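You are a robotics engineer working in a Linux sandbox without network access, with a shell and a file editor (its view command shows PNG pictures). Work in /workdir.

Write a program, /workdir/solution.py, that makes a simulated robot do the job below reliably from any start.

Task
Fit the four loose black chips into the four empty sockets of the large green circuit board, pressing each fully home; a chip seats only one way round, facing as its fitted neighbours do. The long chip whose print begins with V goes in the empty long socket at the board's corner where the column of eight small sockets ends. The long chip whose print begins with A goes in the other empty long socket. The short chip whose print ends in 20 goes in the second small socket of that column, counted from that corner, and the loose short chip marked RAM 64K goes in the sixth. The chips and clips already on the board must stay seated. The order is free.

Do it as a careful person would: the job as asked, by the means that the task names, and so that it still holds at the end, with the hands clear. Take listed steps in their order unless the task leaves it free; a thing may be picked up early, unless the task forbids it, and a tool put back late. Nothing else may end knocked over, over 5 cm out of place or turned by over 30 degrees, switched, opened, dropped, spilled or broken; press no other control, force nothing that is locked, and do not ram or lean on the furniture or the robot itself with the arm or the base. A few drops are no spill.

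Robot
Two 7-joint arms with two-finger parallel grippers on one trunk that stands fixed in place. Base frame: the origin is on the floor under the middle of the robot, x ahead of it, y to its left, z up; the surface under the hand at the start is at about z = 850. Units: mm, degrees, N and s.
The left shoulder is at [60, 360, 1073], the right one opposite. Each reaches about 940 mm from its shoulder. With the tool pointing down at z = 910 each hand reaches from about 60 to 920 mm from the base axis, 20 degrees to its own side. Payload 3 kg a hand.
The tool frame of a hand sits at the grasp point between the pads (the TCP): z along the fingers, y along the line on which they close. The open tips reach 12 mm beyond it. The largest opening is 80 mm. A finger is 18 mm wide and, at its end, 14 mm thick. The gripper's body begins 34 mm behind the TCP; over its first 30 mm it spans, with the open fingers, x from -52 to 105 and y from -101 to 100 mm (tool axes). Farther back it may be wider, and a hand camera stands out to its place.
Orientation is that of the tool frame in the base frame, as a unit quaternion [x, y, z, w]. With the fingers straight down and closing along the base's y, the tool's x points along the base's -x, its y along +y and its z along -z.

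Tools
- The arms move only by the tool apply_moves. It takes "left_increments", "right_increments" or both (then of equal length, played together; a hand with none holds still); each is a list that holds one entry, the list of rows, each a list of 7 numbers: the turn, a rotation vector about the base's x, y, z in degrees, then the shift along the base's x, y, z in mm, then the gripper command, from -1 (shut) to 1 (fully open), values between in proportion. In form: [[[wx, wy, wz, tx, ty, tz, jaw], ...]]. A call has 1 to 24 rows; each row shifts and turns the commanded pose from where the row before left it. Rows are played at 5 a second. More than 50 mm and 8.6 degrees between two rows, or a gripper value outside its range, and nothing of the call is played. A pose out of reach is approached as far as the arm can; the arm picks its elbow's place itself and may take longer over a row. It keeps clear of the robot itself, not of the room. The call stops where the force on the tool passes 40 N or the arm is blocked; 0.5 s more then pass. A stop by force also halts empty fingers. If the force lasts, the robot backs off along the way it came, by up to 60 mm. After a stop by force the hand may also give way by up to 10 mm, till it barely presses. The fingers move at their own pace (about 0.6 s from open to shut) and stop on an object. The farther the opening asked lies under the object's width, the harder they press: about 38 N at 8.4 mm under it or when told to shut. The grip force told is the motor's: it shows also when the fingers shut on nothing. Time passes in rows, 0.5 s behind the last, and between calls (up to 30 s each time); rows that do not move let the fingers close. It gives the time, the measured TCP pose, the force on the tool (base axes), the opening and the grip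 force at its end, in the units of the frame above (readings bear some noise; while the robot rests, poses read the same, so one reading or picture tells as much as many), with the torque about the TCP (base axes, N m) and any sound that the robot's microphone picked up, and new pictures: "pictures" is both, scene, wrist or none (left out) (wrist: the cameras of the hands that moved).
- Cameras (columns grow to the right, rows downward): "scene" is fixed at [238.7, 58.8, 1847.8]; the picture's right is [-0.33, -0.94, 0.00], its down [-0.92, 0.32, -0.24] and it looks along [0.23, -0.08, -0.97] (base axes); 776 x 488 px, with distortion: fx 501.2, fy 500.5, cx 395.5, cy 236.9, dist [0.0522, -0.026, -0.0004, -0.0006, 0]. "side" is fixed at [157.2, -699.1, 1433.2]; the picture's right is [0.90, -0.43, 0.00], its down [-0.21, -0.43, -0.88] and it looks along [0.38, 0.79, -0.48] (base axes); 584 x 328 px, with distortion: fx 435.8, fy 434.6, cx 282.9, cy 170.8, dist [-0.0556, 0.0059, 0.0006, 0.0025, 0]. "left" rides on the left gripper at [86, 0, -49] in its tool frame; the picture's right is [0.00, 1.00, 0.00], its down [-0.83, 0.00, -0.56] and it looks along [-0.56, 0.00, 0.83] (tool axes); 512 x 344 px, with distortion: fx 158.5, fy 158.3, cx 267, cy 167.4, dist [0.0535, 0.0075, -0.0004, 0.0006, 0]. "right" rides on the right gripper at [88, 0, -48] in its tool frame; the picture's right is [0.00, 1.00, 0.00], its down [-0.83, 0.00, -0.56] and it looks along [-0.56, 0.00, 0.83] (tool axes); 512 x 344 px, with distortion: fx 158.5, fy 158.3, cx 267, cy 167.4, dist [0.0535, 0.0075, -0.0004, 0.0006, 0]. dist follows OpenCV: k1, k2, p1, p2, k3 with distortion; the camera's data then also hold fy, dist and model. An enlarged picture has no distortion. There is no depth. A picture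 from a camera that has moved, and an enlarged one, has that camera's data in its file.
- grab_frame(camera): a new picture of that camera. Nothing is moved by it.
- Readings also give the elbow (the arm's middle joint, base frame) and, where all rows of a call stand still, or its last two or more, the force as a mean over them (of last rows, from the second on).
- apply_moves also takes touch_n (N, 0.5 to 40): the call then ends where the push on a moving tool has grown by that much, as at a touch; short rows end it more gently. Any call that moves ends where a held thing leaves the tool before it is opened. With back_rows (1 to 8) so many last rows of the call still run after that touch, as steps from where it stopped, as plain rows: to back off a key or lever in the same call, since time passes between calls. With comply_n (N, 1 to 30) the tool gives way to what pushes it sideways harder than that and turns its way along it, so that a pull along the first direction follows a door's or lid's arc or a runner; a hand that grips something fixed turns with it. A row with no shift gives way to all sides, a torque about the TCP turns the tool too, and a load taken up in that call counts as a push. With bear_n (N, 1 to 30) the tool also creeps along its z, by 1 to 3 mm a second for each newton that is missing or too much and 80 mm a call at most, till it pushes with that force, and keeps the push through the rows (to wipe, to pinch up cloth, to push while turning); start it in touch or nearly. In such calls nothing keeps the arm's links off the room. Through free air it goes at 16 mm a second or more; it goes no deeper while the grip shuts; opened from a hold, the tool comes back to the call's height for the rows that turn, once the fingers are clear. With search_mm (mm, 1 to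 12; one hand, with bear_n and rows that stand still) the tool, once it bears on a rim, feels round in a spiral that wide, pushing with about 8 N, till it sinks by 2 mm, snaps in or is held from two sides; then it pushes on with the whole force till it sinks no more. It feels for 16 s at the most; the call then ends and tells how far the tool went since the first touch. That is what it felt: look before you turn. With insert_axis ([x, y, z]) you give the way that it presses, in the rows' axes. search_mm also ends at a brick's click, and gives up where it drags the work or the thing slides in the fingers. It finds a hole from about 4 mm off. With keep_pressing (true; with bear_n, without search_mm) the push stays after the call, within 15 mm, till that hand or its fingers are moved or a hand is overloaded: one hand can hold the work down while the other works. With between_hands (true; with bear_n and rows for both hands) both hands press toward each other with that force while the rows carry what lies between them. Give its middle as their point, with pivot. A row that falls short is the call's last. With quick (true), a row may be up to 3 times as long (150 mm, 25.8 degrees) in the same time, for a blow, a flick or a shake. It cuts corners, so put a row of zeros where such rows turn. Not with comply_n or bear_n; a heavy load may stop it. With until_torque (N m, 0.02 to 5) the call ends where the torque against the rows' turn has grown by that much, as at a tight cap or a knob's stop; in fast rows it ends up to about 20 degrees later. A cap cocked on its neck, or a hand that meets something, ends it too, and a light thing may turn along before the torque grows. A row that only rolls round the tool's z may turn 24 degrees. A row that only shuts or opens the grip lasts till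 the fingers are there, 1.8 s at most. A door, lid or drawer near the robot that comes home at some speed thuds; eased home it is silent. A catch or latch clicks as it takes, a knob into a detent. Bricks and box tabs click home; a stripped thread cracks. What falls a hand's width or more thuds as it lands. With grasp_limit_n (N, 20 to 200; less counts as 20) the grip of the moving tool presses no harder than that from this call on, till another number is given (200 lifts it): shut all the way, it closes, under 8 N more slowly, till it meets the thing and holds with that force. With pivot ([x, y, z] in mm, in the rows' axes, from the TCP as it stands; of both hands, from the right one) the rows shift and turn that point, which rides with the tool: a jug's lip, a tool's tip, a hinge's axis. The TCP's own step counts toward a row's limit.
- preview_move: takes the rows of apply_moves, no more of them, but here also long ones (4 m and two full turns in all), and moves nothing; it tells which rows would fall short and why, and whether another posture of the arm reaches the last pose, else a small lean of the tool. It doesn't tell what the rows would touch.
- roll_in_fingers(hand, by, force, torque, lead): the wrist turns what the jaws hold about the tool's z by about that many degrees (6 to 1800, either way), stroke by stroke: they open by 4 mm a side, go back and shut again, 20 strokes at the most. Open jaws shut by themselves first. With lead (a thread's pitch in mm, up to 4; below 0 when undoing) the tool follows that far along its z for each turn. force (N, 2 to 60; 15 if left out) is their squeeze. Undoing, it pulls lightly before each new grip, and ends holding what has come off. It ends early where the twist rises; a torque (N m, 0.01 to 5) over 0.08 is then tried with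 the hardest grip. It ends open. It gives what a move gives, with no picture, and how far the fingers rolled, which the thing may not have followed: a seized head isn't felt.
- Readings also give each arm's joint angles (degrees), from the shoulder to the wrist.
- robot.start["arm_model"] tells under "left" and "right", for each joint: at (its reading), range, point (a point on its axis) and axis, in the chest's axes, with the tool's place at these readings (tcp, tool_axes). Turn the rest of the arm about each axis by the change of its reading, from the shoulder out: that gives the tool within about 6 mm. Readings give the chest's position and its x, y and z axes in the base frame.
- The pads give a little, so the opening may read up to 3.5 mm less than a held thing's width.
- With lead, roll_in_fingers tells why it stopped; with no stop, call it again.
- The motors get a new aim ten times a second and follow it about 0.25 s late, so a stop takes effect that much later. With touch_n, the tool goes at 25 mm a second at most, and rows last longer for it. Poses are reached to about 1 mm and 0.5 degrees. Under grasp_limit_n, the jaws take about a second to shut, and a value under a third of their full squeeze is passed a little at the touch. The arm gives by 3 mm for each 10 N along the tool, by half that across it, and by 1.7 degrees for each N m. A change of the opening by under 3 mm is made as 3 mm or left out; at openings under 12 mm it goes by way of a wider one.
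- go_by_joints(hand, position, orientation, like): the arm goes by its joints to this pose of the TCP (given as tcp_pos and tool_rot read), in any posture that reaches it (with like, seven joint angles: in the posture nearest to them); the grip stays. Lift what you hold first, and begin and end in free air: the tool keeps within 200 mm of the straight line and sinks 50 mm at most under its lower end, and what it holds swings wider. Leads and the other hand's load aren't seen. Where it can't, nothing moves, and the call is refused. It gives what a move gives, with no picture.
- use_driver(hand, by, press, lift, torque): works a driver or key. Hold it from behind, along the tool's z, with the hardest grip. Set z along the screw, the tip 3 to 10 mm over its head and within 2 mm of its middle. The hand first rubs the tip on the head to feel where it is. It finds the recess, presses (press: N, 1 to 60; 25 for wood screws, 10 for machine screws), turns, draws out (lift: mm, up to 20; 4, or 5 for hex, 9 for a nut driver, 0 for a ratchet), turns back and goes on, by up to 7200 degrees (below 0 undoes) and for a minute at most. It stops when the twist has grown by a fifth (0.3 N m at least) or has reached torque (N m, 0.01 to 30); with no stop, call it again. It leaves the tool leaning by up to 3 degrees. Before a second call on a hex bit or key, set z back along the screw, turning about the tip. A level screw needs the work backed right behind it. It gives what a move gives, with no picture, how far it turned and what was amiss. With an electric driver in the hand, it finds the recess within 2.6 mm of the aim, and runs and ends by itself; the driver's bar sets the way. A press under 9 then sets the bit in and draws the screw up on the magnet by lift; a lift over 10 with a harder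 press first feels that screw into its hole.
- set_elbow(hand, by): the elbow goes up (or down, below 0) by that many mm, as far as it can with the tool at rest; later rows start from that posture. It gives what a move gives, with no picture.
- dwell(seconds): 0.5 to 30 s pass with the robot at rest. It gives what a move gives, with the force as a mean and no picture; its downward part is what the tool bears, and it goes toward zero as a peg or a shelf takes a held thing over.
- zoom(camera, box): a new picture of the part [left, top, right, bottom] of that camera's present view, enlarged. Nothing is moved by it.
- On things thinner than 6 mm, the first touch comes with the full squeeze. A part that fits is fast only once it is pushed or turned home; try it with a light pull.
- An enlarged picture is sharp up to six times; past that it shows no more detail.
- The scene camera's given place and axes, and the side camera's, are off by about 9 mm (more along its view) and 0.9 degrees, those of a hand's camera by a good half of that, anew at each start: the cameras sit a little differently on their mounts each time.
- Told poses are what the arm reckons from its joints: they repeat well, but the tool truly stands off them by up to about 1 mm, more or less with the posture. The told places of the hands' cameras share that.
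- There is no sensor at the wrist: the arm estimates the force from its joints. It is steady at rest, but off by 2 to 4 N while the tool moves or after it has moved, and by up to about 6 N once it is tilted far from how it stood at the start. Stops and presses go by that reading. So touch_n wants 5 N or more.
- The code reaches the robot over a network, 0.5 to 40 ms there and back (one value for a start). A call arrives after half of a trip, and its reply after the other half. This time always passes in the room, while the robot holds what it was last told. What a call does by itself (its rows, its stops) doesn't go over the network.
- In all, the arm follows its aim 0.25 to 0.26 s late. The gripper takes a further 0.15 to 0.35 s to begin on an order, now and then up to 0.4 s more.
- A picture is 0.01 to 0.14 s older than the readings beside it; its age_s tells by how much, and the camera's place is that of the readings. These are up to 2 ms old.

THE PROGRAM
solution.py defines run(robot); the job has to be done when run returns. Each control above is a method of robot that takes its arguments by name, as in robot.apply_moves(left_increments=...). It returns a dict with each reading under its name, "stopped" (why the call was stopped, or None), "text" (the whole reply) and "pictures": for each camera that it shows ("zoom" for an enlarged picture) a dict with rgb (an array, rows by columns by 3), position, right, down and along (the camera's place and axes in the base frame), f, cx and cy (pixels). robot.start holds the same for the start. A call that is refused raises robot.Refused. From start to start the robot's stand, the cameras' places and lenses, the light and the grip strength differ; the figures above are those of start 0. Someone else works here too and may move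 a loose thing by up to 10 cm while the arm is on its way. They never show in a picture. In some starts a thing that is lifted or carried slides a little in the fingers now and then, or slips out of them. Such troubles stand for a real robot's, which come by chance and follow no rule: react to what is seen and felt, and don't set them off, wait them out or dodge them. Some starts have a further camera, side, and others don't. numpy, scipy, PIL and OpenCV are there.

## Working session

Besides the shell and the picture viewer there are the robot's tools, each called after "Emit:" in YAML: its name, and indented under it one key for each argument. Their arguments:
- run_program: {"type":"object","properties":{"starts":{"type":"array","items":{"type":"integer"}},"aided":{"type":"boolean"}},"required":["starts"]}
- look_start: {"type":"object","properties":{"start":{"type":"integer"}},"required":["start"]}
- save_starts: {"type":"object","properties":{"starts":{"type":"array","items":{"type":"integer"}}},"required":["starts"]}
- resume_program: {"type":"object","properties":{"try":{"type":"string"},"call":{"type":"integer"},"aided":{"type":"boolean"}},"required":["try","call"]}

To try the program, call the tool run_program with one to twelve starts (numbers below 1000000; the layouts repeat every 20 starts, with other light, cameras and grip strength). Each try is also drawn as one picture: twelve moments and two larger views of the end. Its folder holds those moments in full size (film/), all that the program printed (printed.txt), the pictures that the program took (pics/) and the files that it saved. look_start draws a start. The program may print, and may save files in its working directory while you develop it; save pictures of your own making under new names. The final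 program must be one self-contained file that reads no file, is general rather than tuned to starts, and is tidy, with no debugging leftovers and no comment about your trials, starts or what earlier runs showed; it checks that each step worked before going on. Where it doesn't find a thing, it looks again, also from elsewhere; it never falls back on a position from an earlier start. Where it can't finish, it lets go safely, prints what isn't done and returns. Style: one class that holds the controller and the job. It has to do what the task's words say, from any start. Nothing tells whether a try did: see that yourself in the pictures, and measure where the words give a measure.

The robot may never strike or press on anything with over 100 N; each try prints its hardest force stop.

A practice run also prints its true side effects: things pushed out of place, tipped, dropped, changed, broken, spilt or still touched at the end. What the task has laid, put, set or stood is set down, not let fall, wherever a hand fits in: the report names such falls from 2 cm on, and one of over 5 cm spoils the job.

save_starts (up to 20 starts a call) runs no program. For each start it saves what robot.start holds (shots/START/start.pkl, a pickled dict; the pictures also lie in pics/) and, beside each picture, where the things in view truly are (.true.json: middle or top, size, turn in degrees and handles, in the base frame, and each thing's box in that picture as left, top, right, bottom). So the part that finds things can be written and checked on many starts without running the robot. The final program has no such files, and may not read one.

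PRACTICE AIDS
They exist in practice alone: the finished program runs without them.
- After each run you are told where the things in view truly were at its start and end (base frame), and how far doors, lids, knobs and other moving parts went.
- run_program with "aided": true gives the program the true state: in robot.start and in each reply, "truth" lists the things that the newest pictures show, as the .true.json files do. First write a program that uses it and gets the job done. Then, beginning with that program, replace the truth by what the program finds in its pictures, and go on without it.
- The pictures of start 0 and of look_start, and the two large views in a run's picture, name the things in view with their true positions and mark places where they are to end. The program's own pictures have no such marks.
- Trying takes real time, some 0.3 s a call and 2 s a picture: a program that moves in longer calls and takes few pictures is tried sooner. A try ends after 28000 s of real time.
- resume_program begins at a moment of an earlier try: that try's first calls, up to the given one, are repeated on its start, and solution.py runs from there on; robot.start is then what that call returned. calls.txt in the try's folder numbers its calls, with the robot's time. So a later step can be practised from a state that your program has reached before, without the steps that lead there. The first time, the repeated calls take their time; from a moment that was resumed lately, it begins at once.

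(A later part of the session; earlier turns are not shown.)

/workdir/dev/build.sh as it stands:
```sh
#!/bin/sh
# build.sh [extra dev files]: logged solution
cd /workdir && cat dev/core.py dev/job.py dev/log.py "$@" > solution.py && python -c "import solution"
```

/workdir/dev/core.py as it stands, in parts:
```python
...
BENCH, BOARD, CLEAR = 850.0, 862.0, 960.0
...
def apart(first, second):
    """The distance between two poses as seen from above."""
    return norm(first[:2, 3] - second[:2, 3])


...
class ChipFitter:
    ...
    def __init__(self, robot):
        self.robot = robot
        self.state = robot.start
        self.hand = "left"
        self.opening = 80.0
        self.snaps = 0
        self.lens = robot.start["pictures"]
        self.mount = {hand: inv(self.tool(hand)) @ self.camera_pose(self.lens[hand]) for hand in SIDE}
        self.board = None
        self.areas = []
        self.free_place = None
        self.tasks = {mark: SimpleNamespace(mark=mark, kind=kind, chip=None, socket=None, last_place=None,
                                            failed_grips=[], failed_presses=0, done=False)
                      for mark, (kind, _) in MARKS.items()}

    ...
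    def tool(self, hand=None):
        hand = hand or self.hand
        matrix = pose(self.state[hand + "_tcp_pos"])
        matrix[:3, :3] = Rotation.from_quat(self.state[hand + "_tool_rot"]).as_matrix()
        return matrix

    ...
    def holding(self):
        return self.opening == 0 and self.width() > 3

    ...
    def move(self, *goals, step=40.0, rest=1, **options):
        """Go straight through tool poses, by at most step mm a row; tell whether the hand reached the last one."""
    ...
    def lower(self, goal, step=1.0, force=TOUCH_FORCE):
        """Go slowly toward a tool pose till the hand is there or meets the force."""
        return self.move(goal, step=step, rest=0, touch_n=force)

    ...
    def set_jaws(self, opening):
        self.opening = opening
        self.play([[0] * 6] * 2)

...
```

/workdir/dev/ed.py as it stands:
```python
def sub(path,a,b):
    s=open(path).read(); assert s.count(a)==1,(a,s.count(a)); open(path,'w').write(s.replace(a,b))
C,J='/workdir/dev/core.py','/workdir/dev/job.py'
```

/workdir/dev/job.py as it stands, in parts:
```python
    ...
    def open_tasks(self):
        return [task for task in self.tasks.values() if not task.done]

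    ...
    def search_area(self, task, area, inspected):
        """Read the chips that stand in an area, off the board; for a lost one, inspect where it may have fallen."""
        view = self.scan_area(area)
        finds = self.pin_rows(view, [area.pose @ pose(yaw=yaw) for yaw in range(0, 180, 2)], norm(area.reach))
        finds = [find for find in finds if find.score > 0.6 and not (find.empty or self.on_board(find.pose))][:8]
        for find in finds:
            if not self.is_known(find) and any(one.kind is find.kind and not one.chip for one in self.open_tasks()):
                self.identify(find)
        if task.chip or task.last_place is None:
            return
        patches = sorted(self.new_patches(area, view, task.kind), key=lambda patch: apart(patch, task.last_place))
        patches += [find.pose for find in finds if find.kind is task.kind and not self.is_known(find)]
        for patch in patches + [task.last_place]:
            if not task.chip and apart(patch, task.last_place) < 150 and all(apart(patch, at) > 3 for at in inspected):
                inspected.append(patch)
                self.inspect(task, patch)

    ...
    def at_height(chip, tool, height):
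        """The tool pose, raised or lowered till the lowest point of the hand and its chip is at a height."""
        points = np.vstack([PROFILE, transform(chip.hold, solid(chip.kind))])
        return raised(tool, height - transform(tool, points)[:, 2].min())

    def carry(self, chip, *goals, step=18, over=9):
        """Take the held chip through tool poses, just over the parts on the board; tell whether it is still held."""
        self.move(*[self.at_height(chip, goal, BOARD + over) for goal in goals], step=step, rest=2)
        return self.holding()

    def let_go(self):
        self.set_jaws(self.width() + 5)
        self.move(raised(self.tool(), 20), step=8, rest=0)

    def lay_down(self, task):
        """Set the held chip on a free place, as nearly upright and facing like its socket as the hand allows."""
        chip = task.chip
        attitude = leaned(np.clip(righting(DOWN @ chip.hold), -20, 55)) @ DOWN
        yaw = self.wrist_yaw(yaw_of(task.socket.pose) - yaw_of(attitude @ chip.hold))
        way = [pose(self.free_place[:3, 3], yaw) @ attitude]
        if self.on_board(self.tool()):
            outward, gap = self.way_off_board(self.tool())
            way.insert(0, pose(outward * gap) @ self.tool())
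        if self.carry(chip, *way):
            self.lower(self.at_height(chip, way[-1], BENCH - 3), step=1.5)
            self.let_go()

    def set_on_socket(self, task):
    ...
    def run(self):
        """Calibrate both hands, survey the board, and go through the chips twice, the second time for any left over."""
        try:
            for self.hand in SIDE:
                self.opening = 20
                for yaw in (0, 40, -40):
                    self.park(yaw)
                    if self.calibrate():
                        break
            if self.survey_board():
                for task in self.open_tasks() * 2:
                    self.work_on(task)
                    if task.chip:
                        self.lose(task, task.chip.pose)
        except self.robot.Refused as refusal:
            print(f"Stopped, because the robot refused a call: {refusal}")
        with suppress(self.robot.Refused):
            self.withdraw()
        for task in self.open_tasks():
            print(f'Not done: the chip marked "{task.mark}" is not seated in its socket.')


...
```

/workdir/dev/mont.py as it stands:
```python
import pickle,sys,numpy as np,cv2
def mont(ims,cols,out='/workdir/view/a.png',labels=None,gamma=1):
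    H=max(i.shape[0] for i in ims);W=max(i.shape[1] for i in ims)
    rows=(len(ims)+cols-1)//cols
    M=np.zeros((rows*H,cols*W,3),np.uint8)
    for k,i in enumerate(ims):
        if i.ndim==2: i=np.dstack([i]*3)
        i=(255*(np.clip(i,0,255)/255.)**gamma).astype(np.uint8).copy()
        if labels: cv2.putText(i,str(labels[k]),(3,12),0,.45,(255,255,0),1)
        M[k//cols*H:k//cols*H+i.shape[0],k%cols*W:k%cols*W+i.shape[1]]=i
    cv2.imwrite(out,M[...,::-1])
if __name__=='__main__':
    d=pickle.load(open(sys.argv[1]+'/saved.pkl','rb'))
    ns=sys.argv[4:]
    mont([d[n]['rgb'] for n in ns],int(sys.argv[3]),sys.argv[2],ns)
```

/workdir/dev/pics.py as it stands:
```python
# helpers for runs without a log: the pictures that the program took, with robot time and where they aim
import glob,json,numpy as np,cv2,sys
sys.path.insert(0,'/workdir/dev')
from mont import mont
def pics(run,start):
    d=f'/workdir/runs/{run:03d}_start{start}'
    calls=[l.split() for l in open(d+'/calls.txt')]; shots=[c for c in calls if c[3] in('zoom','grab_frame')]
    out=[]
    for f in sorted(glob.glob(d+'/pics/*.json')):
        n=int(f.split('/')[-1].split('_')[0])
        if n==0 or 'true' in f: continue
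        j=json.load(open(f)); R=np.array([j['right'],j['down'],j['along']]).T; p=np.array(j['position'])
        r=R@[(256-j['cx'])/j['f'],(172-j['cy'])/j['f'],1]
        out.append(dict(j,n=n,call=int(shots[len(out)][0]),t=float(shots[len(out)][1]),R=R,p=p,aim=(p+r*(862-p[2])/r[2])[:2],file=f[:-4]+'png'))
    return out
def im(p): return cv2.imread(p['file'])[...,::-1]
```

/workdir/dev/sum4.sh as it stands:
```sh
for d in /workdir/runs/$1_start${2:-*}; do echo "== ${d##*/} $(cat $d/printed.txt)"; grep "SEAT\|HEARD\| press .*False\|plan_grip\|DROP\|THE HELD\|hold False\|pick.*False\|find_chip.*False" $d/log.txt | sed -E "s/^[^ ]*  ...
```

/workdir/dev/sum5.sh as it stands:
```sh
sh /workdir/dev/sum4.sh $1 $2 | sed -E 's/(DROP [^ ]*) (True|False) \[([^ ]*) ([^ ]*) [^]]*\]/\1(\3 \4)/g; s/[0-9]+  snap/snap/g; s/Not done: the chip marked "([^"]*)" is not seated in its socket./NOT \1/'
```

View /workdir/view/a.png

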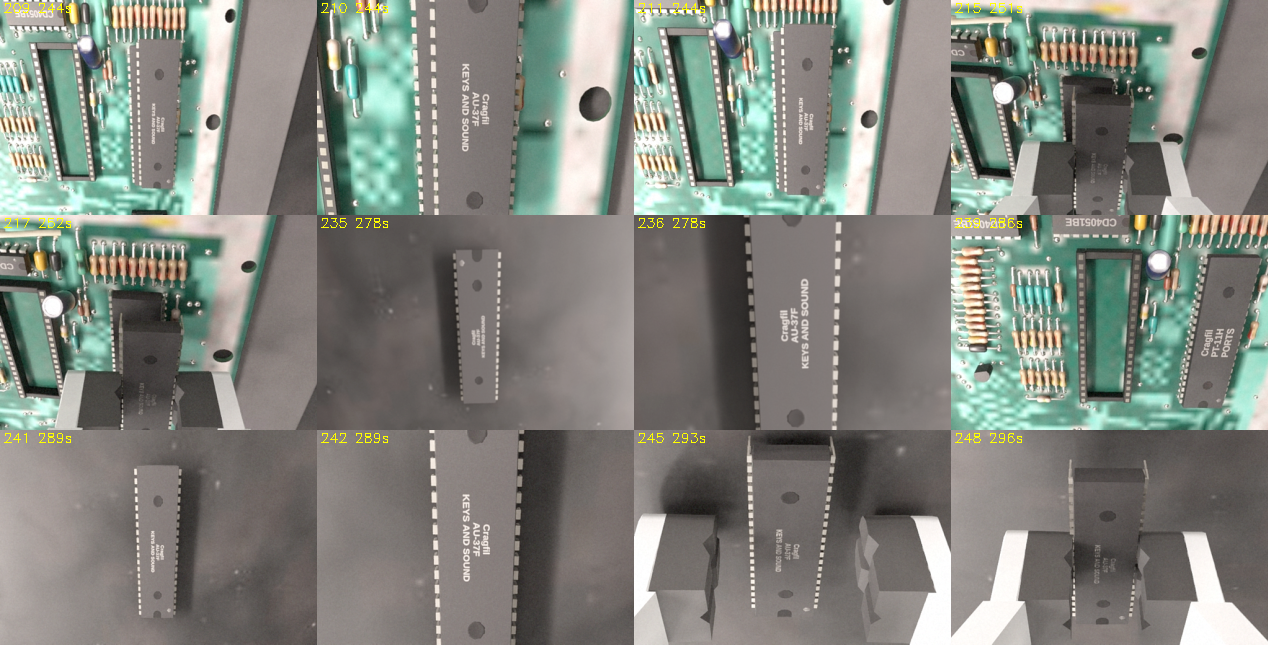

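```bash
cd /workdir; sed -n '251,256p;270,304p' runs/030_start201/calls.txt | grep -v "zoom" | awk '{printf "%s:%s ",$1,$2}'; python - <<'E'
exec(open('/workdir/dev/pics.py').read())
A=pics(30,201)
Q=[p for p in A if p['t']>305 and p['p'][2]<1020][:7]
Q.append([p for p in A if p['t']>500 and np.linalg.norm(p['aim']-(560,-190))<60][0])
mont([cv2.resize(im(p),None,fx=.62,fy=.62,interpolation=cv2.INTER_AREA) for p in Q],4,labels=[f"{p['call']} {p['t']:.0f}s" for p in Q],gamma=.7)
E
```

```text
252:301.3 253:305.6 270:312.4 272:314.1 275:342.0 276:343.7 277:345.3 279:346.6 281:347.9 282:349.2 283:354.5 284:359.8 285:365.1 286:370.4 287:371.7 288:372.8 289:373.9 290:377.2 291:381.1 301:388.7 302:391.8 304:393.6 
```

View /workdir/view/a.png

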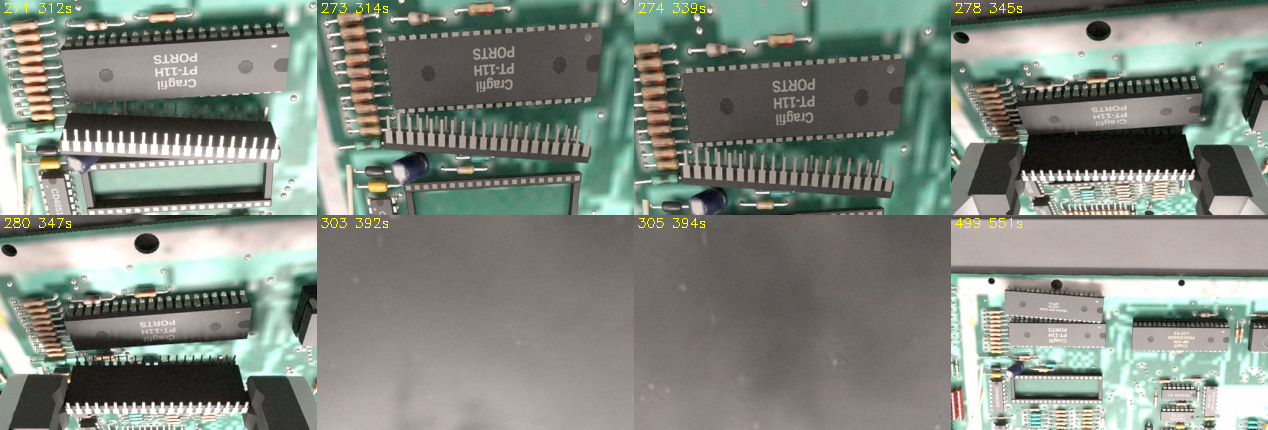

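```bash
cd /workdir; python - <<'E'
exec(open('dev/ed.py').read())
sub(J,'''        """Take the held chip through tool poses, just over the parts on the board; tell whether it is still held."""
        self.move(*[self.at_height(chip, goal, BOARD + over) for goal in goals], step=step, rest=2)
        return self.holding()
''','''        """Take the held chip through tool poses, just over the parts on the board; tell whether it arrived."""
        width = self.width()
        arrived = self.move(*[self.at_height(chip, goal, BOARD + over) for goal in goals], step=step, rest=2)
        if not arrived or self.width() < width - 2:
            self.state = self.robot.dwell(seconds=1.5)
        return arrived and self.holding()
''')
sub(J,'''        if self.carry(chip, *way):
            self.lower(self.at_height(chip, way[-1], BENCH - 3), step=1.5)
''','''        self.carry(chip, *way)
        if self.holding():
            self.lower(self.at_height(chip, self.tool(), BENCH - 3), step=1.5)
''')
sub(J,'''        for patch in patches + [task.last_place]:
            if not task.chip and apart(patch, task.last_place) < 150 and all(apart(patch, at) > 3 for at in inspected):
''','''        for patch in [patch for patch in patches if apart(patch, task.last_place) < self.stray] + [task.last_place]:
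            if not task.chip and all(apart(patch, place) > 3 for place in inspected):
''')
sub(J,'''        """Calibrate both hands, survey the board, and go through the chips twice, the second time for any left over."""
''','''        """Calibrate both hands, survey the board, and fit the chips; any left over are then sought farther afield."""
''')
sub(J,'''                for task in self.open_tasks() * 2:
''','''                for self.stray, task in product((150, 600), self.open_tasks()):
''')
sub(C,'''        self.free_place = None
''','''        self.free_place = None
        self.stray = None  # how far from its last known place a lost chip is sought
''')
E
grep -h "THE HELD" runs/02[5-9]_start*/log.txt | sed -E 's/.* w ([0-9.]+) (.*)/\1/' | tr '\n' ' '; echo
python - <<'E'
exec(open('/workdir/dev/pics.py').read())
for s in (200,202,203,206,207,208):
    P=pics(30,s); out=[]; last=None
    for p in P[30:]:
        if p['p'][2]>1020: k='SCAN'
        elif last=='SCAN': k=f"{p['t']:.0f}s({p['aim'][0]:.0f},{p['aim'][1]:.0f})"
        else: k='.'; prev=p
        if k=='SCAN' and last=='.': out.append(f"| after({prev['aim'][0]:.0f},{prev['aim'][1]:.0f})")
        if k not in('.','SCAN'): out.append(k)
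        last=k
    print(s,' '.join(out))
E
```

```text
0.0 0.0 0.0 0.0 0.0 0.0 0.0 0.0 0.0 0.0 0.0 0.0 0.0 0.0 40.9 0.0 0.0 0.0 0.0 0.0 0.0 0.0 
200 | after(624,54) 68s(613,53) | after(614,65) 132s(452,55) | after(417,113) 240s(568,141)
202 | after(410,54) 151s(592,90) | after(664,-193) 230s(607,-192) | after(600,-205) 293s(445,-93) | after(664,-192) 329s(595,-193) | after(595,-207) 390s(538,-177) | after(538,-177) 452s(438,-93)
203 | after(659,-145) 201s(638,-144) | after(630,-157) 271s(455,-40)
206 | after(449,-45) 201s(533,-133)
207 
208 | after(492,103) 107s(620,88) | after(422,63) 171s(480,93) | after(668,-190) 246s(658,-196)
```

```bash
cd /workdir; python - <<'E'
exec(open('dev/ed.py').read())
s=open(J).read()
a=s.index('    def carry(self'); b=s.index('    def let_go(self):')
new='''    def carry(self, chip, *goals, step=18, over=9):
        """Take the held chip through tool poses, just over the parts on the board; tell whether it is still held.

        Where the hand is stopped or the grip gives, the fingers feel for the chip and set it down if it is there.
        """
        width = self.width()
        arrived = self.move(*[self.at_height(chip, goal, BOARD + over) for goal in goals], step=step, rest=2)
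        if not arrived or self.width() < width - 3:
            self.set_jaws(0)
            self.set_down(chip)
        return self.holding()

    def set_down(self, chip):
        if self.holding():
            self.lower(self.at_height(chip, self.tool(), BENCH - 3), step=1.5)
            self.let_go()

'''
open(J,'w').write(s[:a]+new+s[b:])
sub(J,'''        self.carry(chip, *way)
        if self.holding():
            self.lower(self.at_height(chip, self.tool(), BENCH - 3), step=1.5)
            self.let_go()
''','''        self.carry(chip, *way)
        self.set_down(chip)
''')
E
awk 'length>120' dev/core.py dev/job.py; sh dev/build.sh; grep -h -B2 -A3 "w 40.9 THE HELD" runs/02[5-9]_start*/log.txt | cut -c1-150
```

```text
260|484|v60   play r 4 [645.7 -195.8 886.7 1.5 -4.5 -16.3] F [0.6, 0.2, -0.5] w 51.0  
260|484|v60  pick L[638.2 -192.6 866.6 10.7 1.6 73.9] = True
263|489|v60   play r 16 [490.1 -134.4 887.5 0.8 -11.6 -5.4] F [1.4, 0.7, 0.3] w 40.9 THE HELD THING LEFT THE TOOL;  
272|498|v60   play r 39 6 [451.4 -99.6 864.0 0.0 -14.9 0.6] F [0.3, 0.7, 0.4] w 0.0  
272|498|v60   let_go [94.1 209.9 -4.2 0.3 3.0 0.0]
273|499|v60   play r 2 [451.5 -99.6 863.9 0.0 -14.9 0.6] F [0.2, 0.8, 0.4] w 3.9  
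```

Emit:
run_program:
  starts: [201,212,213,214,215,216]

```text
start 201: the program ran to its end; ended at 200 s after 174 calls; force stops 0; side effects: none; picture: runs/031_start201/film.png
truly, at the start (base frame, mm): circuit board middle [643.0, -116.0, 865.0], turned -90.0 degrees; block battery middle [620.0, 269.0, 888.0], turned -90.0 degrees; tester socket lever middle [535.0, 289.0, 901.0], turned to 0.0 degrees (shut 0.0, open 85.0); test key middle [542.0, 230.0, 878.0], slid to -0.0 (shut 0.0, open 2.0); eraser timer dial middle [674.0, 338.0, 884.0], turned to 0.0 degrees (shut 0.0, open 270.0); eraser start key middle [682.0, 384.0, 909.0], slid to -0.0 (shut 0.0, open 2.0); memory chip tester middle [568.0, 260.0, 872.0], turned -90.0 degrees; block battery middle [602.0, 336.0, 858.0], turned -6.0 degrees; ultraviolet eraser middle [741.0, 384.0, 889.0], turned -90.0 degrees; windowed chip middle [541.0, 378.0, 859.0], turned -87.0 degrees; processor chip middle [572.0, -126.0, 861.0], turned -90.0 degrees; windowed chip middle [503.0, 378.0, 859.0], turned -92.0 degrees; eraser drawer middle [716.0, 410.0, 869.0], slid to 0.0 (shut 0.0, open 85.0); jumper clip middle [761.0, 178.0, 855.0], turned -90.0 degrees; chip tray middle [522.0, 400.0, 854.0], turned -90.0 degrees; display chip middle [572.0, -63.0, 861.0], turned -90.0 degrees
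truly, at the end (base frame, mm): circuit board middle [644.0, -117.0, 865.0], turned -90.0 degrees; windowed chip middle [503.0, 378.0, 859.0], turned -92.0 degrees; red test probe middle [484.0, -466.0, 856.0], turned -90.0 degrees; tester socket lever middle [535.0, 289.0, 901.0], turned to 0.0 degrees (shut 0.0, open 85.0); red banana plug middle [516.0, -445.0, 855.0], turned 63.0 degrees; chip tray middle [522.0, 400.0, 854.0], turned -90.0 degrees; windowed chip middle [541.0, 378.0, 859.0], turned -87.0 degrees; black test probe middle [556.0, -466.0, 856.0], turned -90.0 degrees; black banana plug middle [588.0, -445.0, 855.0], turned 82.0 degrees; flux brush middle [492.0, 600.0, 860.0], turned -86.0 degrees; block battery middle [602.0, 336.0, 858.0], turned -6.0 degrees; eraser start key middle [682.0, 384.0, 909.0], slid to -0.0 (shut 0.0, open 2.0); cartridge middle [609.0, 523.0, 860.0], turned -85.0 degrees; test key middle [542.0, 230.0, 878.0], slid to -0.0 (shut 0.0, open 2.0); memory chip tester middle [568.0, 260.0, 872.0], turned -90.0 degrees; brass wool tip cleaner middle [645.0, -472.0, 864.0], turned -90.0 degrees
truly, parts that move: tester socket lever turns from 0 (shut) to 85 (open) degrees: 0 at the start, 0 to 0 on the way, 0 at the end; test key slides from 0 (shut) to 2 (open) mm: -0 at the start, -0 to -0 on the way, -0 at the end; eraser timer dial turns from 0 (shut) to 270 (open) degrees: 0 at the start, 0 to 0 on the way, 0 at the end; eraser start key slides from 0 (shut) to 2 (open) mm: -0 at the start, -0 to -0 on the way, -0 at the end; eraser drawer slides from 0 (shut) to 85 (open) mm: 0 at the start, 0 to 0 on the way, 0 at the end; channel switch slides from 0 (shut) to 4 (open) mm: 0 at the start, 0 to 0 on the way, 0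 at the end; colour trimmer turns from 0 (shut) to 240 (open) degrees: 40 at the start, 40 to 40 on the way, 40 at the end; board power switch turns from 0 (shut) to 22 (open) degrees: -0 at the start, -0 to -0 on the way, -0 at the end

start 212: the program ran to its end; ended at 240 s after 209 calls; force stops 0; side effects: none; picture: runs/031_start212/film.png
truly, at the start (base frame, mm): circuit board middle [643.0, -116.0, 865.0], turned -90.0 degrees; tester socket lever middle [535.0, 289.0, 901.0], turned to 0.0 degrees (shut 0.0, open 85.0); test key middle [542.0, 230.0, 878.0], slid to -0.0 (shut 0.0, open 2.0); block battery middle [620.0, 269.0, 888.0], turned -90.0 degrees; memory chip tester middle [568.0, 260.0, 872.0], turned -90.0 degrees; processor chip middle [572.0, -126.0, 861.0], turned -90.0 degrees; block battery middle [602.0, 336.0, 858.0], turned -6.0 degrees; spare memory chip middle [420.0, 100.0, 853.0], turned -90.0 degrees; eraser timer dial middle [674.0, 338.0, 884.0], turned to 0.0 degrees (shut 0.0, open 270.0); windowed chip middle [503.0, 378.0, 859.0], turned -92.0 degrees; windowed chip middle [541.0, 378.0, 859.0], turned -87.0 degrees; display chip middle [572.0, -63.0, 861.0], turned -90.0 degrees; colour trimmer middle [583.0, 44.0, 860.0], turned to 40.0 degrees (shut 0.0, open 240.0); sound chip middle [400.0, -100.0, 854.0], turned -90.0 degrees; eraser start key middle [682.0, 384.0, 909.0], slid to -0.0 (shut 0.0, open 2.0); U16 memory chip middle [604.0, 36.0, 861.0], turned -90.0 degrees
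truly, at the end (base frame, mm): circuit board middle [644.0, -117.0, 865.0], turned -90.0 degrees; windowed chip middle [503.0, 378.0, 859.0], turned -92.0 degrees; red test probe middle [484.0, -466.0, 856.0], turned -90.0 degrees; tester socket lever middle [535.0, 289.0, 901.0], turned to 0.0 degrees (shut 0.0, open 85.0); red banana plug middle [516.0, -445.0, 855.0], turned 63.0 degrees; chip tray middle [522.0, 400.0, 854.0], turned -90.0 degrees; windowed chip middle [541.0, 378.0, 859.0], turned -87.0 degrees; black test probe middle [556.0, -466.0, 856.0], turned -90.0 degrees; black banana plug middle [588.0, -445.0, 855.0], turned 82.0 degrees; flux brush middle [492.0, 600.0, 860.0], turned -86.0 degrees; block battery middle [602.0, 336.0, 858.0], turned -6.0 degrees; eraser start key middle [682.0, 384.0, 909.0], slid to -0.0 (shut 0.0, open 2.0); cartridge middle [609.0, 523.0, 860.0], turned -85.0 degrees; test key middle [542.0, 230.0, 878.0], slid to -0.0 (shut 0.0, open 2.0); memory chip tester middle [568.0, 260.0, 872.0], turned -90.0 degrees; block battery middle [620.0, 269.0, 888.0], turned -90.0 degrees
truly, parts that move: tester socket lever turns from 0 (shut) to 85 (open) degrees: 0 at the start, 0 to 0 on the way, 0 at the end; test key slides from 0 (shut) to 2 (open) mm: -0 at the start, -0 to -0 on the way, -0 at the end; eraser timer dial turns from 0 (shut) to 270 (open) degrees: 0 at the start, 0 to 0 on the way, 0 at the end; colour trimmer turns from 0 (shut) to 240 (open) degrees: 40 at the start, 40 to 40 on the way, 40 at the end; eraser start key slides from 0 (shut) to 2 (open) mm: -0 at the start, -0 to -0 on the way, -0 at the end; channel switch slides from 0 (shut) to 4 (open) mm: 0 at the start, 0 to 0 on the way, 0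 at the end; board power switch turns from 0 (shut) to 22 (open) degrees: -0 at the start, -0 to -0 on the way, -0 at the end

start 213: the program ran to its end; ended at 207 s after 174 calls; force stops 0; side effects: none; picture: runs/031_start213/film.png
truly, at the start (base frame, mm): circuit board middle [693.0, -116.0, 865.0], turned -90.0 degrees; tester socket lever middle [585.0, 289.0, 901.0], turned to 0.0 degrees (shut 0.0, open 85.0); block battery middle [670.0, 269.0, 888.0], turned -90.0 degrees; test key middle [592.0, 230.0, 878.0], slid to -0.0 (shut 0.0, open 2.0); memory chip tester middle [618.0, 260.0, 872.0], turned -90.0 degrees; eraser timer dial middle [724.0, 338.0, 884.0], turned to 0.0 degrees (shut 0.0, open 270.0); eraser start key middle [732.0, 384.0, 909.0], slid to -0.0 (shut 0.0, open 2.0); block battery middle [652.0, 336.0, 858.0], turned -6.0 degrees; windowed chip middle [591.0, 378.0, 859.0], turned -87.0 degrees; colour trimmer middle [633.0, 44.0, 860.0], turned to 40.0 degrees (shut 0.0, open 240.0); windowed chip middle [553.0, 378.0, 859.0], turned -92.0 degrees; U16 memory chip middle [654.0, 36.0, 861.0], turned -90.0 degrees; ultraviolet eraser middle [791.0, 384.0, 889.0], turned -90.0 degrees; U14 memory chip middle [679.0, 36.0, 861.0], turned -90.0 degrees; U13 memory chip middle [692.0, 36.0, 861.0], turned -90.0 degrees; jumper clip middle [811.0, 178.0, 855.0], turned -90.0 degrees
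truly, at the end (base frame, mm): circuit board middle [694.0, -117.0, 865.0], turned -90.0 degrees; red test probe middle [534.0, -466.0, 856.0], turned -90.0 degrees; windowed chip middle [553.0, 378.0, 859.0], turned -92.0 degrees; red banana plug middle [566.0, -445.0, 855.0], turned 63.0 degrees; tester socket lever middle [585.0, 289.0, 901.0], turned to 0.0 degrees (shut 0.0, open 85.0); chip tray middle [572.0, 400.0, 854.0], turned -90.0 degrees; windowed chip middle [591.0, 378.0, 859.0], turned -87.0 degrees; black test probe middle [606.0, -466.0, 856.0], turned -90.0 degrees; flux brush middle [542.0, 600.0, 860.0], turned -86.0 degrees; black banana plug middle [638.0, -445.0, 855.0], turned 82.0 degrees; test key middle [592.0, 230.0, 878.0], slid to -0.0 (shut 0.0, open 2.0); block battery middle [652.0, 336.0, 858.0], turned -6.0 degrees; memory chip tester middle [618.0, 260.0, 872.0], turned -90.0 degrees; cartridge middle [659.0, 523.0, 860.0], turned -85.0 degrees; block battery middle [670.0, 269.0, 888.0], turned -90.0 degrees; eraser start key middle [732.0, 384.0, 909.0], slid to -0.0 (shut 0.0, open 2.0)
truly, parts that move: tester socket lever turns from 0 (shut) to 85 (open) degrees: 0 at the start, 0 to 0 on the way, 0 at the end; test key slides from 0 (shut) to 2 (open) mm: -0 at the start, -0 to -0 on the way, -0 at the end; eraser timer dial turns from 0 (shut) to 270 (open) degrees: 0 at the start, 0 to 0 on the way, 0 at the end; eraser start key slides from 0 (shut) to 2 (open) mm: -0 at the start, -0 to -0 on the way, -0 at the end; colour trimmer turns from 0 (shut) to 240 (open) degrees: 40 at the start, 40 to 40 on the way, 40 at the end; channel switch slides from 0 (shut) to 4 (open) mm: 0 at the start, 0 to 0 on the way, 0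 at the end; board power switch turns from 0 (shut) to 22 (open) degrees: -0 at the start, -0 to -0 on the way, -0 at the end

start 214: the program ran to its end; ended at 206 s after 174 calls; force stops 0; side effects: none; picture: runs/031_start214/film.png
truly, at the start (base frame, mm): circuit board middle [693.0, -116.0, 865.0], turned -90.0 degrees; block battery middle [670.0, 269.0, 888.0], turned -90.0 degrees; test key middle [592.0, 230.0, 878.0], slid to -0.0 (shut 0.0, open 2.0); red banana plug middle [566.0, -445.0, 855.0], turned 63.0 degrees; memory chip tester middle [618.0, 260.0, 872.0], turned -90.0 degrees; black banana plug middle [638.0, -445.0, 855.0], turned 82.0 degrees; eraser start key middle [732.0, 384.0, 909.0], slid to -0.0 (shut 0.0, open 2.0); black test probe middle [606.0, -466.0, 856.0], turned -90.0 degrees; eraser timer dial middle [724.0, 338.0, 884.0], turned to 0.0 degrees (shut 0.0, open 270.0); red test probe middle [534.0, -466.0, 856.0], turned -90.0 degrees; block battery middle [652.0, 336.0, 858.0], turned -6.0 degrees; windowed chip middle [591.0, 378.0, 859.0], turned -87.0 degrees; brass wool tip cleaner middle [695.0, -472.0, 864.0], turned -90.0 degrees; windowed chip middle [553.0, 378.0, 859.0], turned -92.0 degrees; chip tray middle [572.0, 400.0, 854.0], turned -90.0 degrees; processor chip middle [622.0, -126.0, 861.0], turned -90.0 degrees
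truly, at the end (base frame, mm): circuit board middle [695.0, -117.0, 865.0], turned -90.0 degrees; red test probe middle [534.0, -466.0, 856.0], turned -90.0 degrees; windowed chip middle [553.0, 378.0, 859.0], turned -92.0 degrees; red banana plug middle [566.0, -445.0, 855.0], turned 63.0 degrees; chip tray middle [572.0, 400.0, 854.0], turned -90.0 degrees; windowed chip middle [591.0, 378.0, 859.0], turned -87.0 degrees; black test probe middle [606.0, -466.0, 856.0], turned -90.0 degrees; flux brush middle [542.0, 600.0, 860.0], turned -86.0 degrees; black banana plug middle [638.0, -445.0, 855.0], turned 82.0 degrees; test key middle [592.0, 230.0, 878.0], slid to -0.0 (shut 0.0, open 2.0); block battery middle [652.0, 336.0, 858.0], turned -6.0 degrees; memory chip tester middle [618.0, 260.0, 872.0], turned -90.0 degrees; cartridge middle [659.0, 523.0, 860.0], turned -85.0 degrees; block battery middle [670.0, 269.0, 888.0], turned -90.0 degrees; eraser start key middle [732.0, 384.0, 909.0], slid to -0.0 (shut 0.0, open 2.0); brass wool tip cleaner middle [695.0, -472.0, 864.0], turned -90.0 degrees
truly, parts that move: test key slides from 0 (shut) to 2 (open) mm: -0 at the start, -0 to -0 on the way, -0 at the end; eraser start key slides from 0 (shut) to 2 (open) mm: -0 at the start, -0 to -0 on the way, -0 at the end; eraser timer dial turns from 0 (shut) to 270 (open) degrees: 0 at the start, 0 to 0 on the way, 0 at the end; tester socket lever turns from 0 (shut) to 85 (open) degrees: 0 at the start, 0 to 0 on the way, 0 at the end; channel switch slides from 0 (shut) to 4 (open) mm: 0 at the start, 0 to 0 on the way, 0 at the end; colour trimmer turns from 0 (shut) to 240 (open) degrees: 40 at the start, 40 to 40 on the way, 40 at the end; board power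 switch turns from 0 (shut) to 22 (open) degrees: -0 at the start, -0 to -0 on the way, -0 at the end

start 215: the program ran to its end; ended at 276 s after 217 calls; force stops 0; side effects: none; picture: runs/031_start215/film.png
truly, at the start (base frame, mm): circuit board middle [693.0, -116.0, 865.0], turned -90.0 degrees; tester socket lever middle [585.0, 289.0, 901.0], turned to 0.0 degrees (shut 0.0, open 85.0); test key middle [592.0, 230.0, 878.0], slid to -0.0 (shut 0.0, open 2.0); memory chip tester middle [618.0, 260.0, 872.0], turned -90.0 degrees; block battery middle [670.0, 269.0, 888.0], turned -90.0 degrees; spare memory chip middle [470.0, 100.0, 853.0], turned -90.0 degrees; sound chip middle [450.0, -100.0, 854.0], turned -90.0 degrees; processor chip middle [622.0, -126.0, 861.0], turned -90.0 degrees; colour trimmer middle [633.0, 44.0, 860.0], turned to 40.0 degrees (shut 0.0, open 240.0); red banana plug middle [566.0, -445.0, 855.0], turned 63.0 degrees; U16 memory chip middle [654.0, 36.0, 861.0], turned -90.0 degrees; red test probe middle [534.0, -466.0, 856.0], turned -90.0 degrees; U14 memory chip middle [679.0, 36.0, 861.0], turned -90.0 degrees; block battery middle [652.0, 336.0, 858.0], turned -6.0 degrees; U11 memory chip middle [400.0, 60.0, 853.0], turned -90.0 degrees; U13 memory chip middle [692.0, 36.0, 861.0], turned -90.0 degrees
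truly, at the end (base frame, mm): circuit board middle [695.0, -117.0, 865.0], turned -90.0 degrees; red test probe middle [534.0, -466.0, 856.0], turned -90.0 degrees; windowed chip middle [553.0, 378.0, 859.0], turned -92.0 degrees; red banana plug middle [566.0, -445.0, 855.0], turned 63.0 degrees; tester socket lever middle [585.0, 289.0, 901.0], turned to 0.0 degrees (shut 0.0, open 85.0); chip tray middle [572.0, 400.0, 854.0], turned -90.0 degrees; windowed chip middle [591.0, 378.0, 859.0], turned -87.0 degrees; black test probe middle [606.0, -466.0, 856.0], turned -90.0 degrees; flux brush middle [542.0, 600.0, 860.0], turned -86.0 degrees; black banana plug middle [638.0, -445.0, 855.0], turned 82.0 degrees; test key middle [592.0, 230.0, 878.0], slid to -0.0 (shut 0.0, open 2.0); block battery middle [652.0, 336.0, 858.0], turned -6.0 degrees; memory chip tester middle [618.0, 260.0, 872.0], turned -90.0 degrees; cartridge middle [659.0, 523.0, 860.0], turned -85.0 degrees; block battery middle [670.0, 269.0, 888.0], turned -90.0 degrees; eraser start key middle [732.0, 384.0, 909.0], slid to -0.0 (shut 0.0, open 2.0)
truly, parts that move: tester socket lever turns from 0 (shut) to 85 (open) degrees: 0 at the start, 0 to 0 on the way, 0 at the end; test key slides from 0 (shut) to 2 (open) mm: -0 at the start, -0 to -0 on the way, -0 at the end; colour trimmer turns from 0 (shut) to 240 (open) degrees: 40 at the start, 40 to 40 on the way, 40 at the end; eraser start key slides from 0 (shut) to 2 (open) mm: -0 at the start, -0 to -0 on the way, -0 at the end; channel switch slides from 0 (shut) to 4 (open) mm: 0 at the start, 0 to 0 on the way, 0 at the end; board power switch turns from 0 (shut) to 22 (open) degrees: -0 at the start, -0 to -0 on the way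, -0 at the end

start 216: the program ran to its end; ended at 211 s after 174 calls; force stops 0; side effects: none; picture: runs/031_start216/film.png
truly, at the start (base frame, mm): circuit board middle [693.0, -116.0, 865.0], turned -90.0 degrees; test key middle [592.0, 230.0, 878.0], slid to -0.0 (shut 0.0, open 2.0); spare memory chip middle [470.0, 100.0, 853.0], turned -90.0 degrees; processor chip middle [622.0, -126.0, 861.0], turned -90.0 degrees; memory chip tester middle [618.0, 260.0, 872.0], turned -90.0 degrees; windowed chip middle [553.0, 378.0, 859.0], turned -92.0 degrees; block battery middle [670.0, 269.0, 888.0], turned -90.0 degrees; U11 memory chip middle [400.0, 60.0, 853.0], turned -90.0 degrees; windowed chip middle [591.0, 378.0, 859.0], turned -87.0 degrees; display chip middle [622.0, -63.0, 861.0], turned -90.0 degrees; sound chip middle [450.0, -100.0, 854.0], turned -90.0 degrees; chip tray middle [572.0, 400.0, 854.0], turned -90.0 degrees; block battery middle [652.0, 336.0, 858.0], turned -6.0 degrees; red crocodile clip middle [712.0, -58.0, 886.0], turned -90.0 degrees; red banana plug middle [566.0, -445.0, 855.0], turned 63.0 degrees; video chip middle [450.0, 0.0, 854.0], turned -90.0 degrees
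truly, at the end (base frame, mm): circuit board middle [694.0, -117.0, 865.0], turned -90.0 degrees; red test probe middle [534.0, -466.0, 856.0], turned -90.0 degrees; windowed chip middle [553.0, 378.0, 859.0], turned -92.0 degrees; red banana plug middle [566.0, -445.0, 855.0], turned 63.0 degrees; chip tray middle [572.0, 400.0, 854.0], turned -90.0 degrees; windowed chip middle [591.0, 378.0, 859.0], turned -87.0 degrees; black test probe middle [606.0, -466.0, 856.0], turned -90.0 degrees; flux brush middle [542.0, 600.0, 860.0], turned -86.0 degrees; black banana plug middle [638.0, -445.0, 855.0], turned 82.0 degrees; test key middle [592.0, 230.0, 878.0], slid to -0.0 (shut 0.0, open 2.0); block battery middle [652.0, 336.0, 858.0], turned -6.0 degrees; memory chip tester middle [618.0, 260.0, 872.0], turned -90.0 degrees; cartridge middle [659.0, 523.0, 860.0], turned -85.0 degrees; block battery middle [670.0, 269.0, 888.0], turned -90.0 degrees; eraser start key middle [732.0, 384.0, 909.0], slid to -0.0 (shut 0.0, open 2.0); brass wool tip cleaner middle [695.0, -472.0, 864.0], turned -90.0 degrees
truly, parts that move: test key slides from 0 (shut) to 2 (open) mm: -0 at the start, -0 to -0 on the way, -0 at the end; eraser start key slides from 0 (shut) to 2 (open) mm: -0 at the start, -0 to -0 on the way, -0 at the end; tester socket lever turns from 0 (shut) to 85 (open) degrees: 0 at the start, 0 to 0 on the way, 0 at the end; board power switch turns from 0 (shut) to 22 (open) degrees: -0 at the start, -0 to -0 on the way, -0 at the end; channel switch slides from 0 (shut) to 4 (open) mm: 0 at the start, 0 to 0 on the way, 0 at the end; colour trimmer turns from 0 (shut) to 240 (open) degrees: 40 at the start, 40 to 40 on the way, 40 at the end
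```

```bash
cd /workdir && sh dev/sum5.sh 031; ls runs 2>/dev/null | tail -5; ls
```

```text
== 031_start201 
G(400,0)t1 T0;SEAT V(1.4 0.1 0.3);snap;G(420,100)t1 F0;SEAT 20(-0.5 0.4 -0.1);snap;G(350,60)t1 F0;SEAT 64K(0.1 -0.8 -2;snap;G(400,-100)t0 T0;SEAT A(-1.8 0.4 0.9);snap;
== 031_start212 
G(400,0)t0 T0;SEAT V(1.5 -0.6 -1.2);snap;G(419,100)t1 F0;LEFT;G(599,92)t1 F0;SEAT 20(-0.4 0.5 -0.3);snap;G(349,60)t1 F0;SEAT 64K(0.5 0.4 0.1);snap;G(399,-100)t1 T0;SEAT A(-0.3 -0.7 -0.4);snap;
== 031_start213 
G(450,-0)t1 T0;SEAT V(0.4 0.9 1.8);snap;G(470,99)t0 F0;SEAT 20(0.4 -0.3 0.1);snap;G(400,60)t0 F0;SEAT 64K(0.0 0.9 -0;snap;G(450,-100)t0 T0;SEAT A(-1.3 -0.5 -0.2);snap;
== 031_start214 
G(450,-0)t1 T0;SEAT V(0.1 0.1 0.2);snap;G(471,100)t1 F0;SEAT 20(0.4 -0.5 0.2);snap;G(400,59)t0 F0;SEAT 64K(0.7 -0.4 -3.6);snap;G(449,-100)t0 T0;SEAT A(-1.4 0.3 -0.2);snap;
== 031_start215 
G(450,0)t1 T0;LEFT;G(541,1)t1 T0;SEAT V(0.0 -0.7 0.4);snap;G(469,100)t1 F0;SEAT 20(-0.3 0.2 0;snap;G(399,60)t1 F0;SEAT 64K(1.1 0.7 0.2);snap;G(450,-99)t2 T0;SEAT A(0.0 -0.1 -0.1);snap;
== 031_start216 
G(450,-0)t1 T0;SEAT V(0.3 0.2 -0;snap;G(470,99)t1 F0;SEAT 20(1.0 0.1 -0.2);snap;G(400,59)t1 F0;SEAT 64K(-1.0 -0.1 0.5);snap;G(450,-100)t1 T0;SEAT A(-0.1 0.6 0.3);snap;
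031_start212
031_start213
031_start214
031_start215
031_start216
dev
pics
runs
shots
solution.py
start0
view
```

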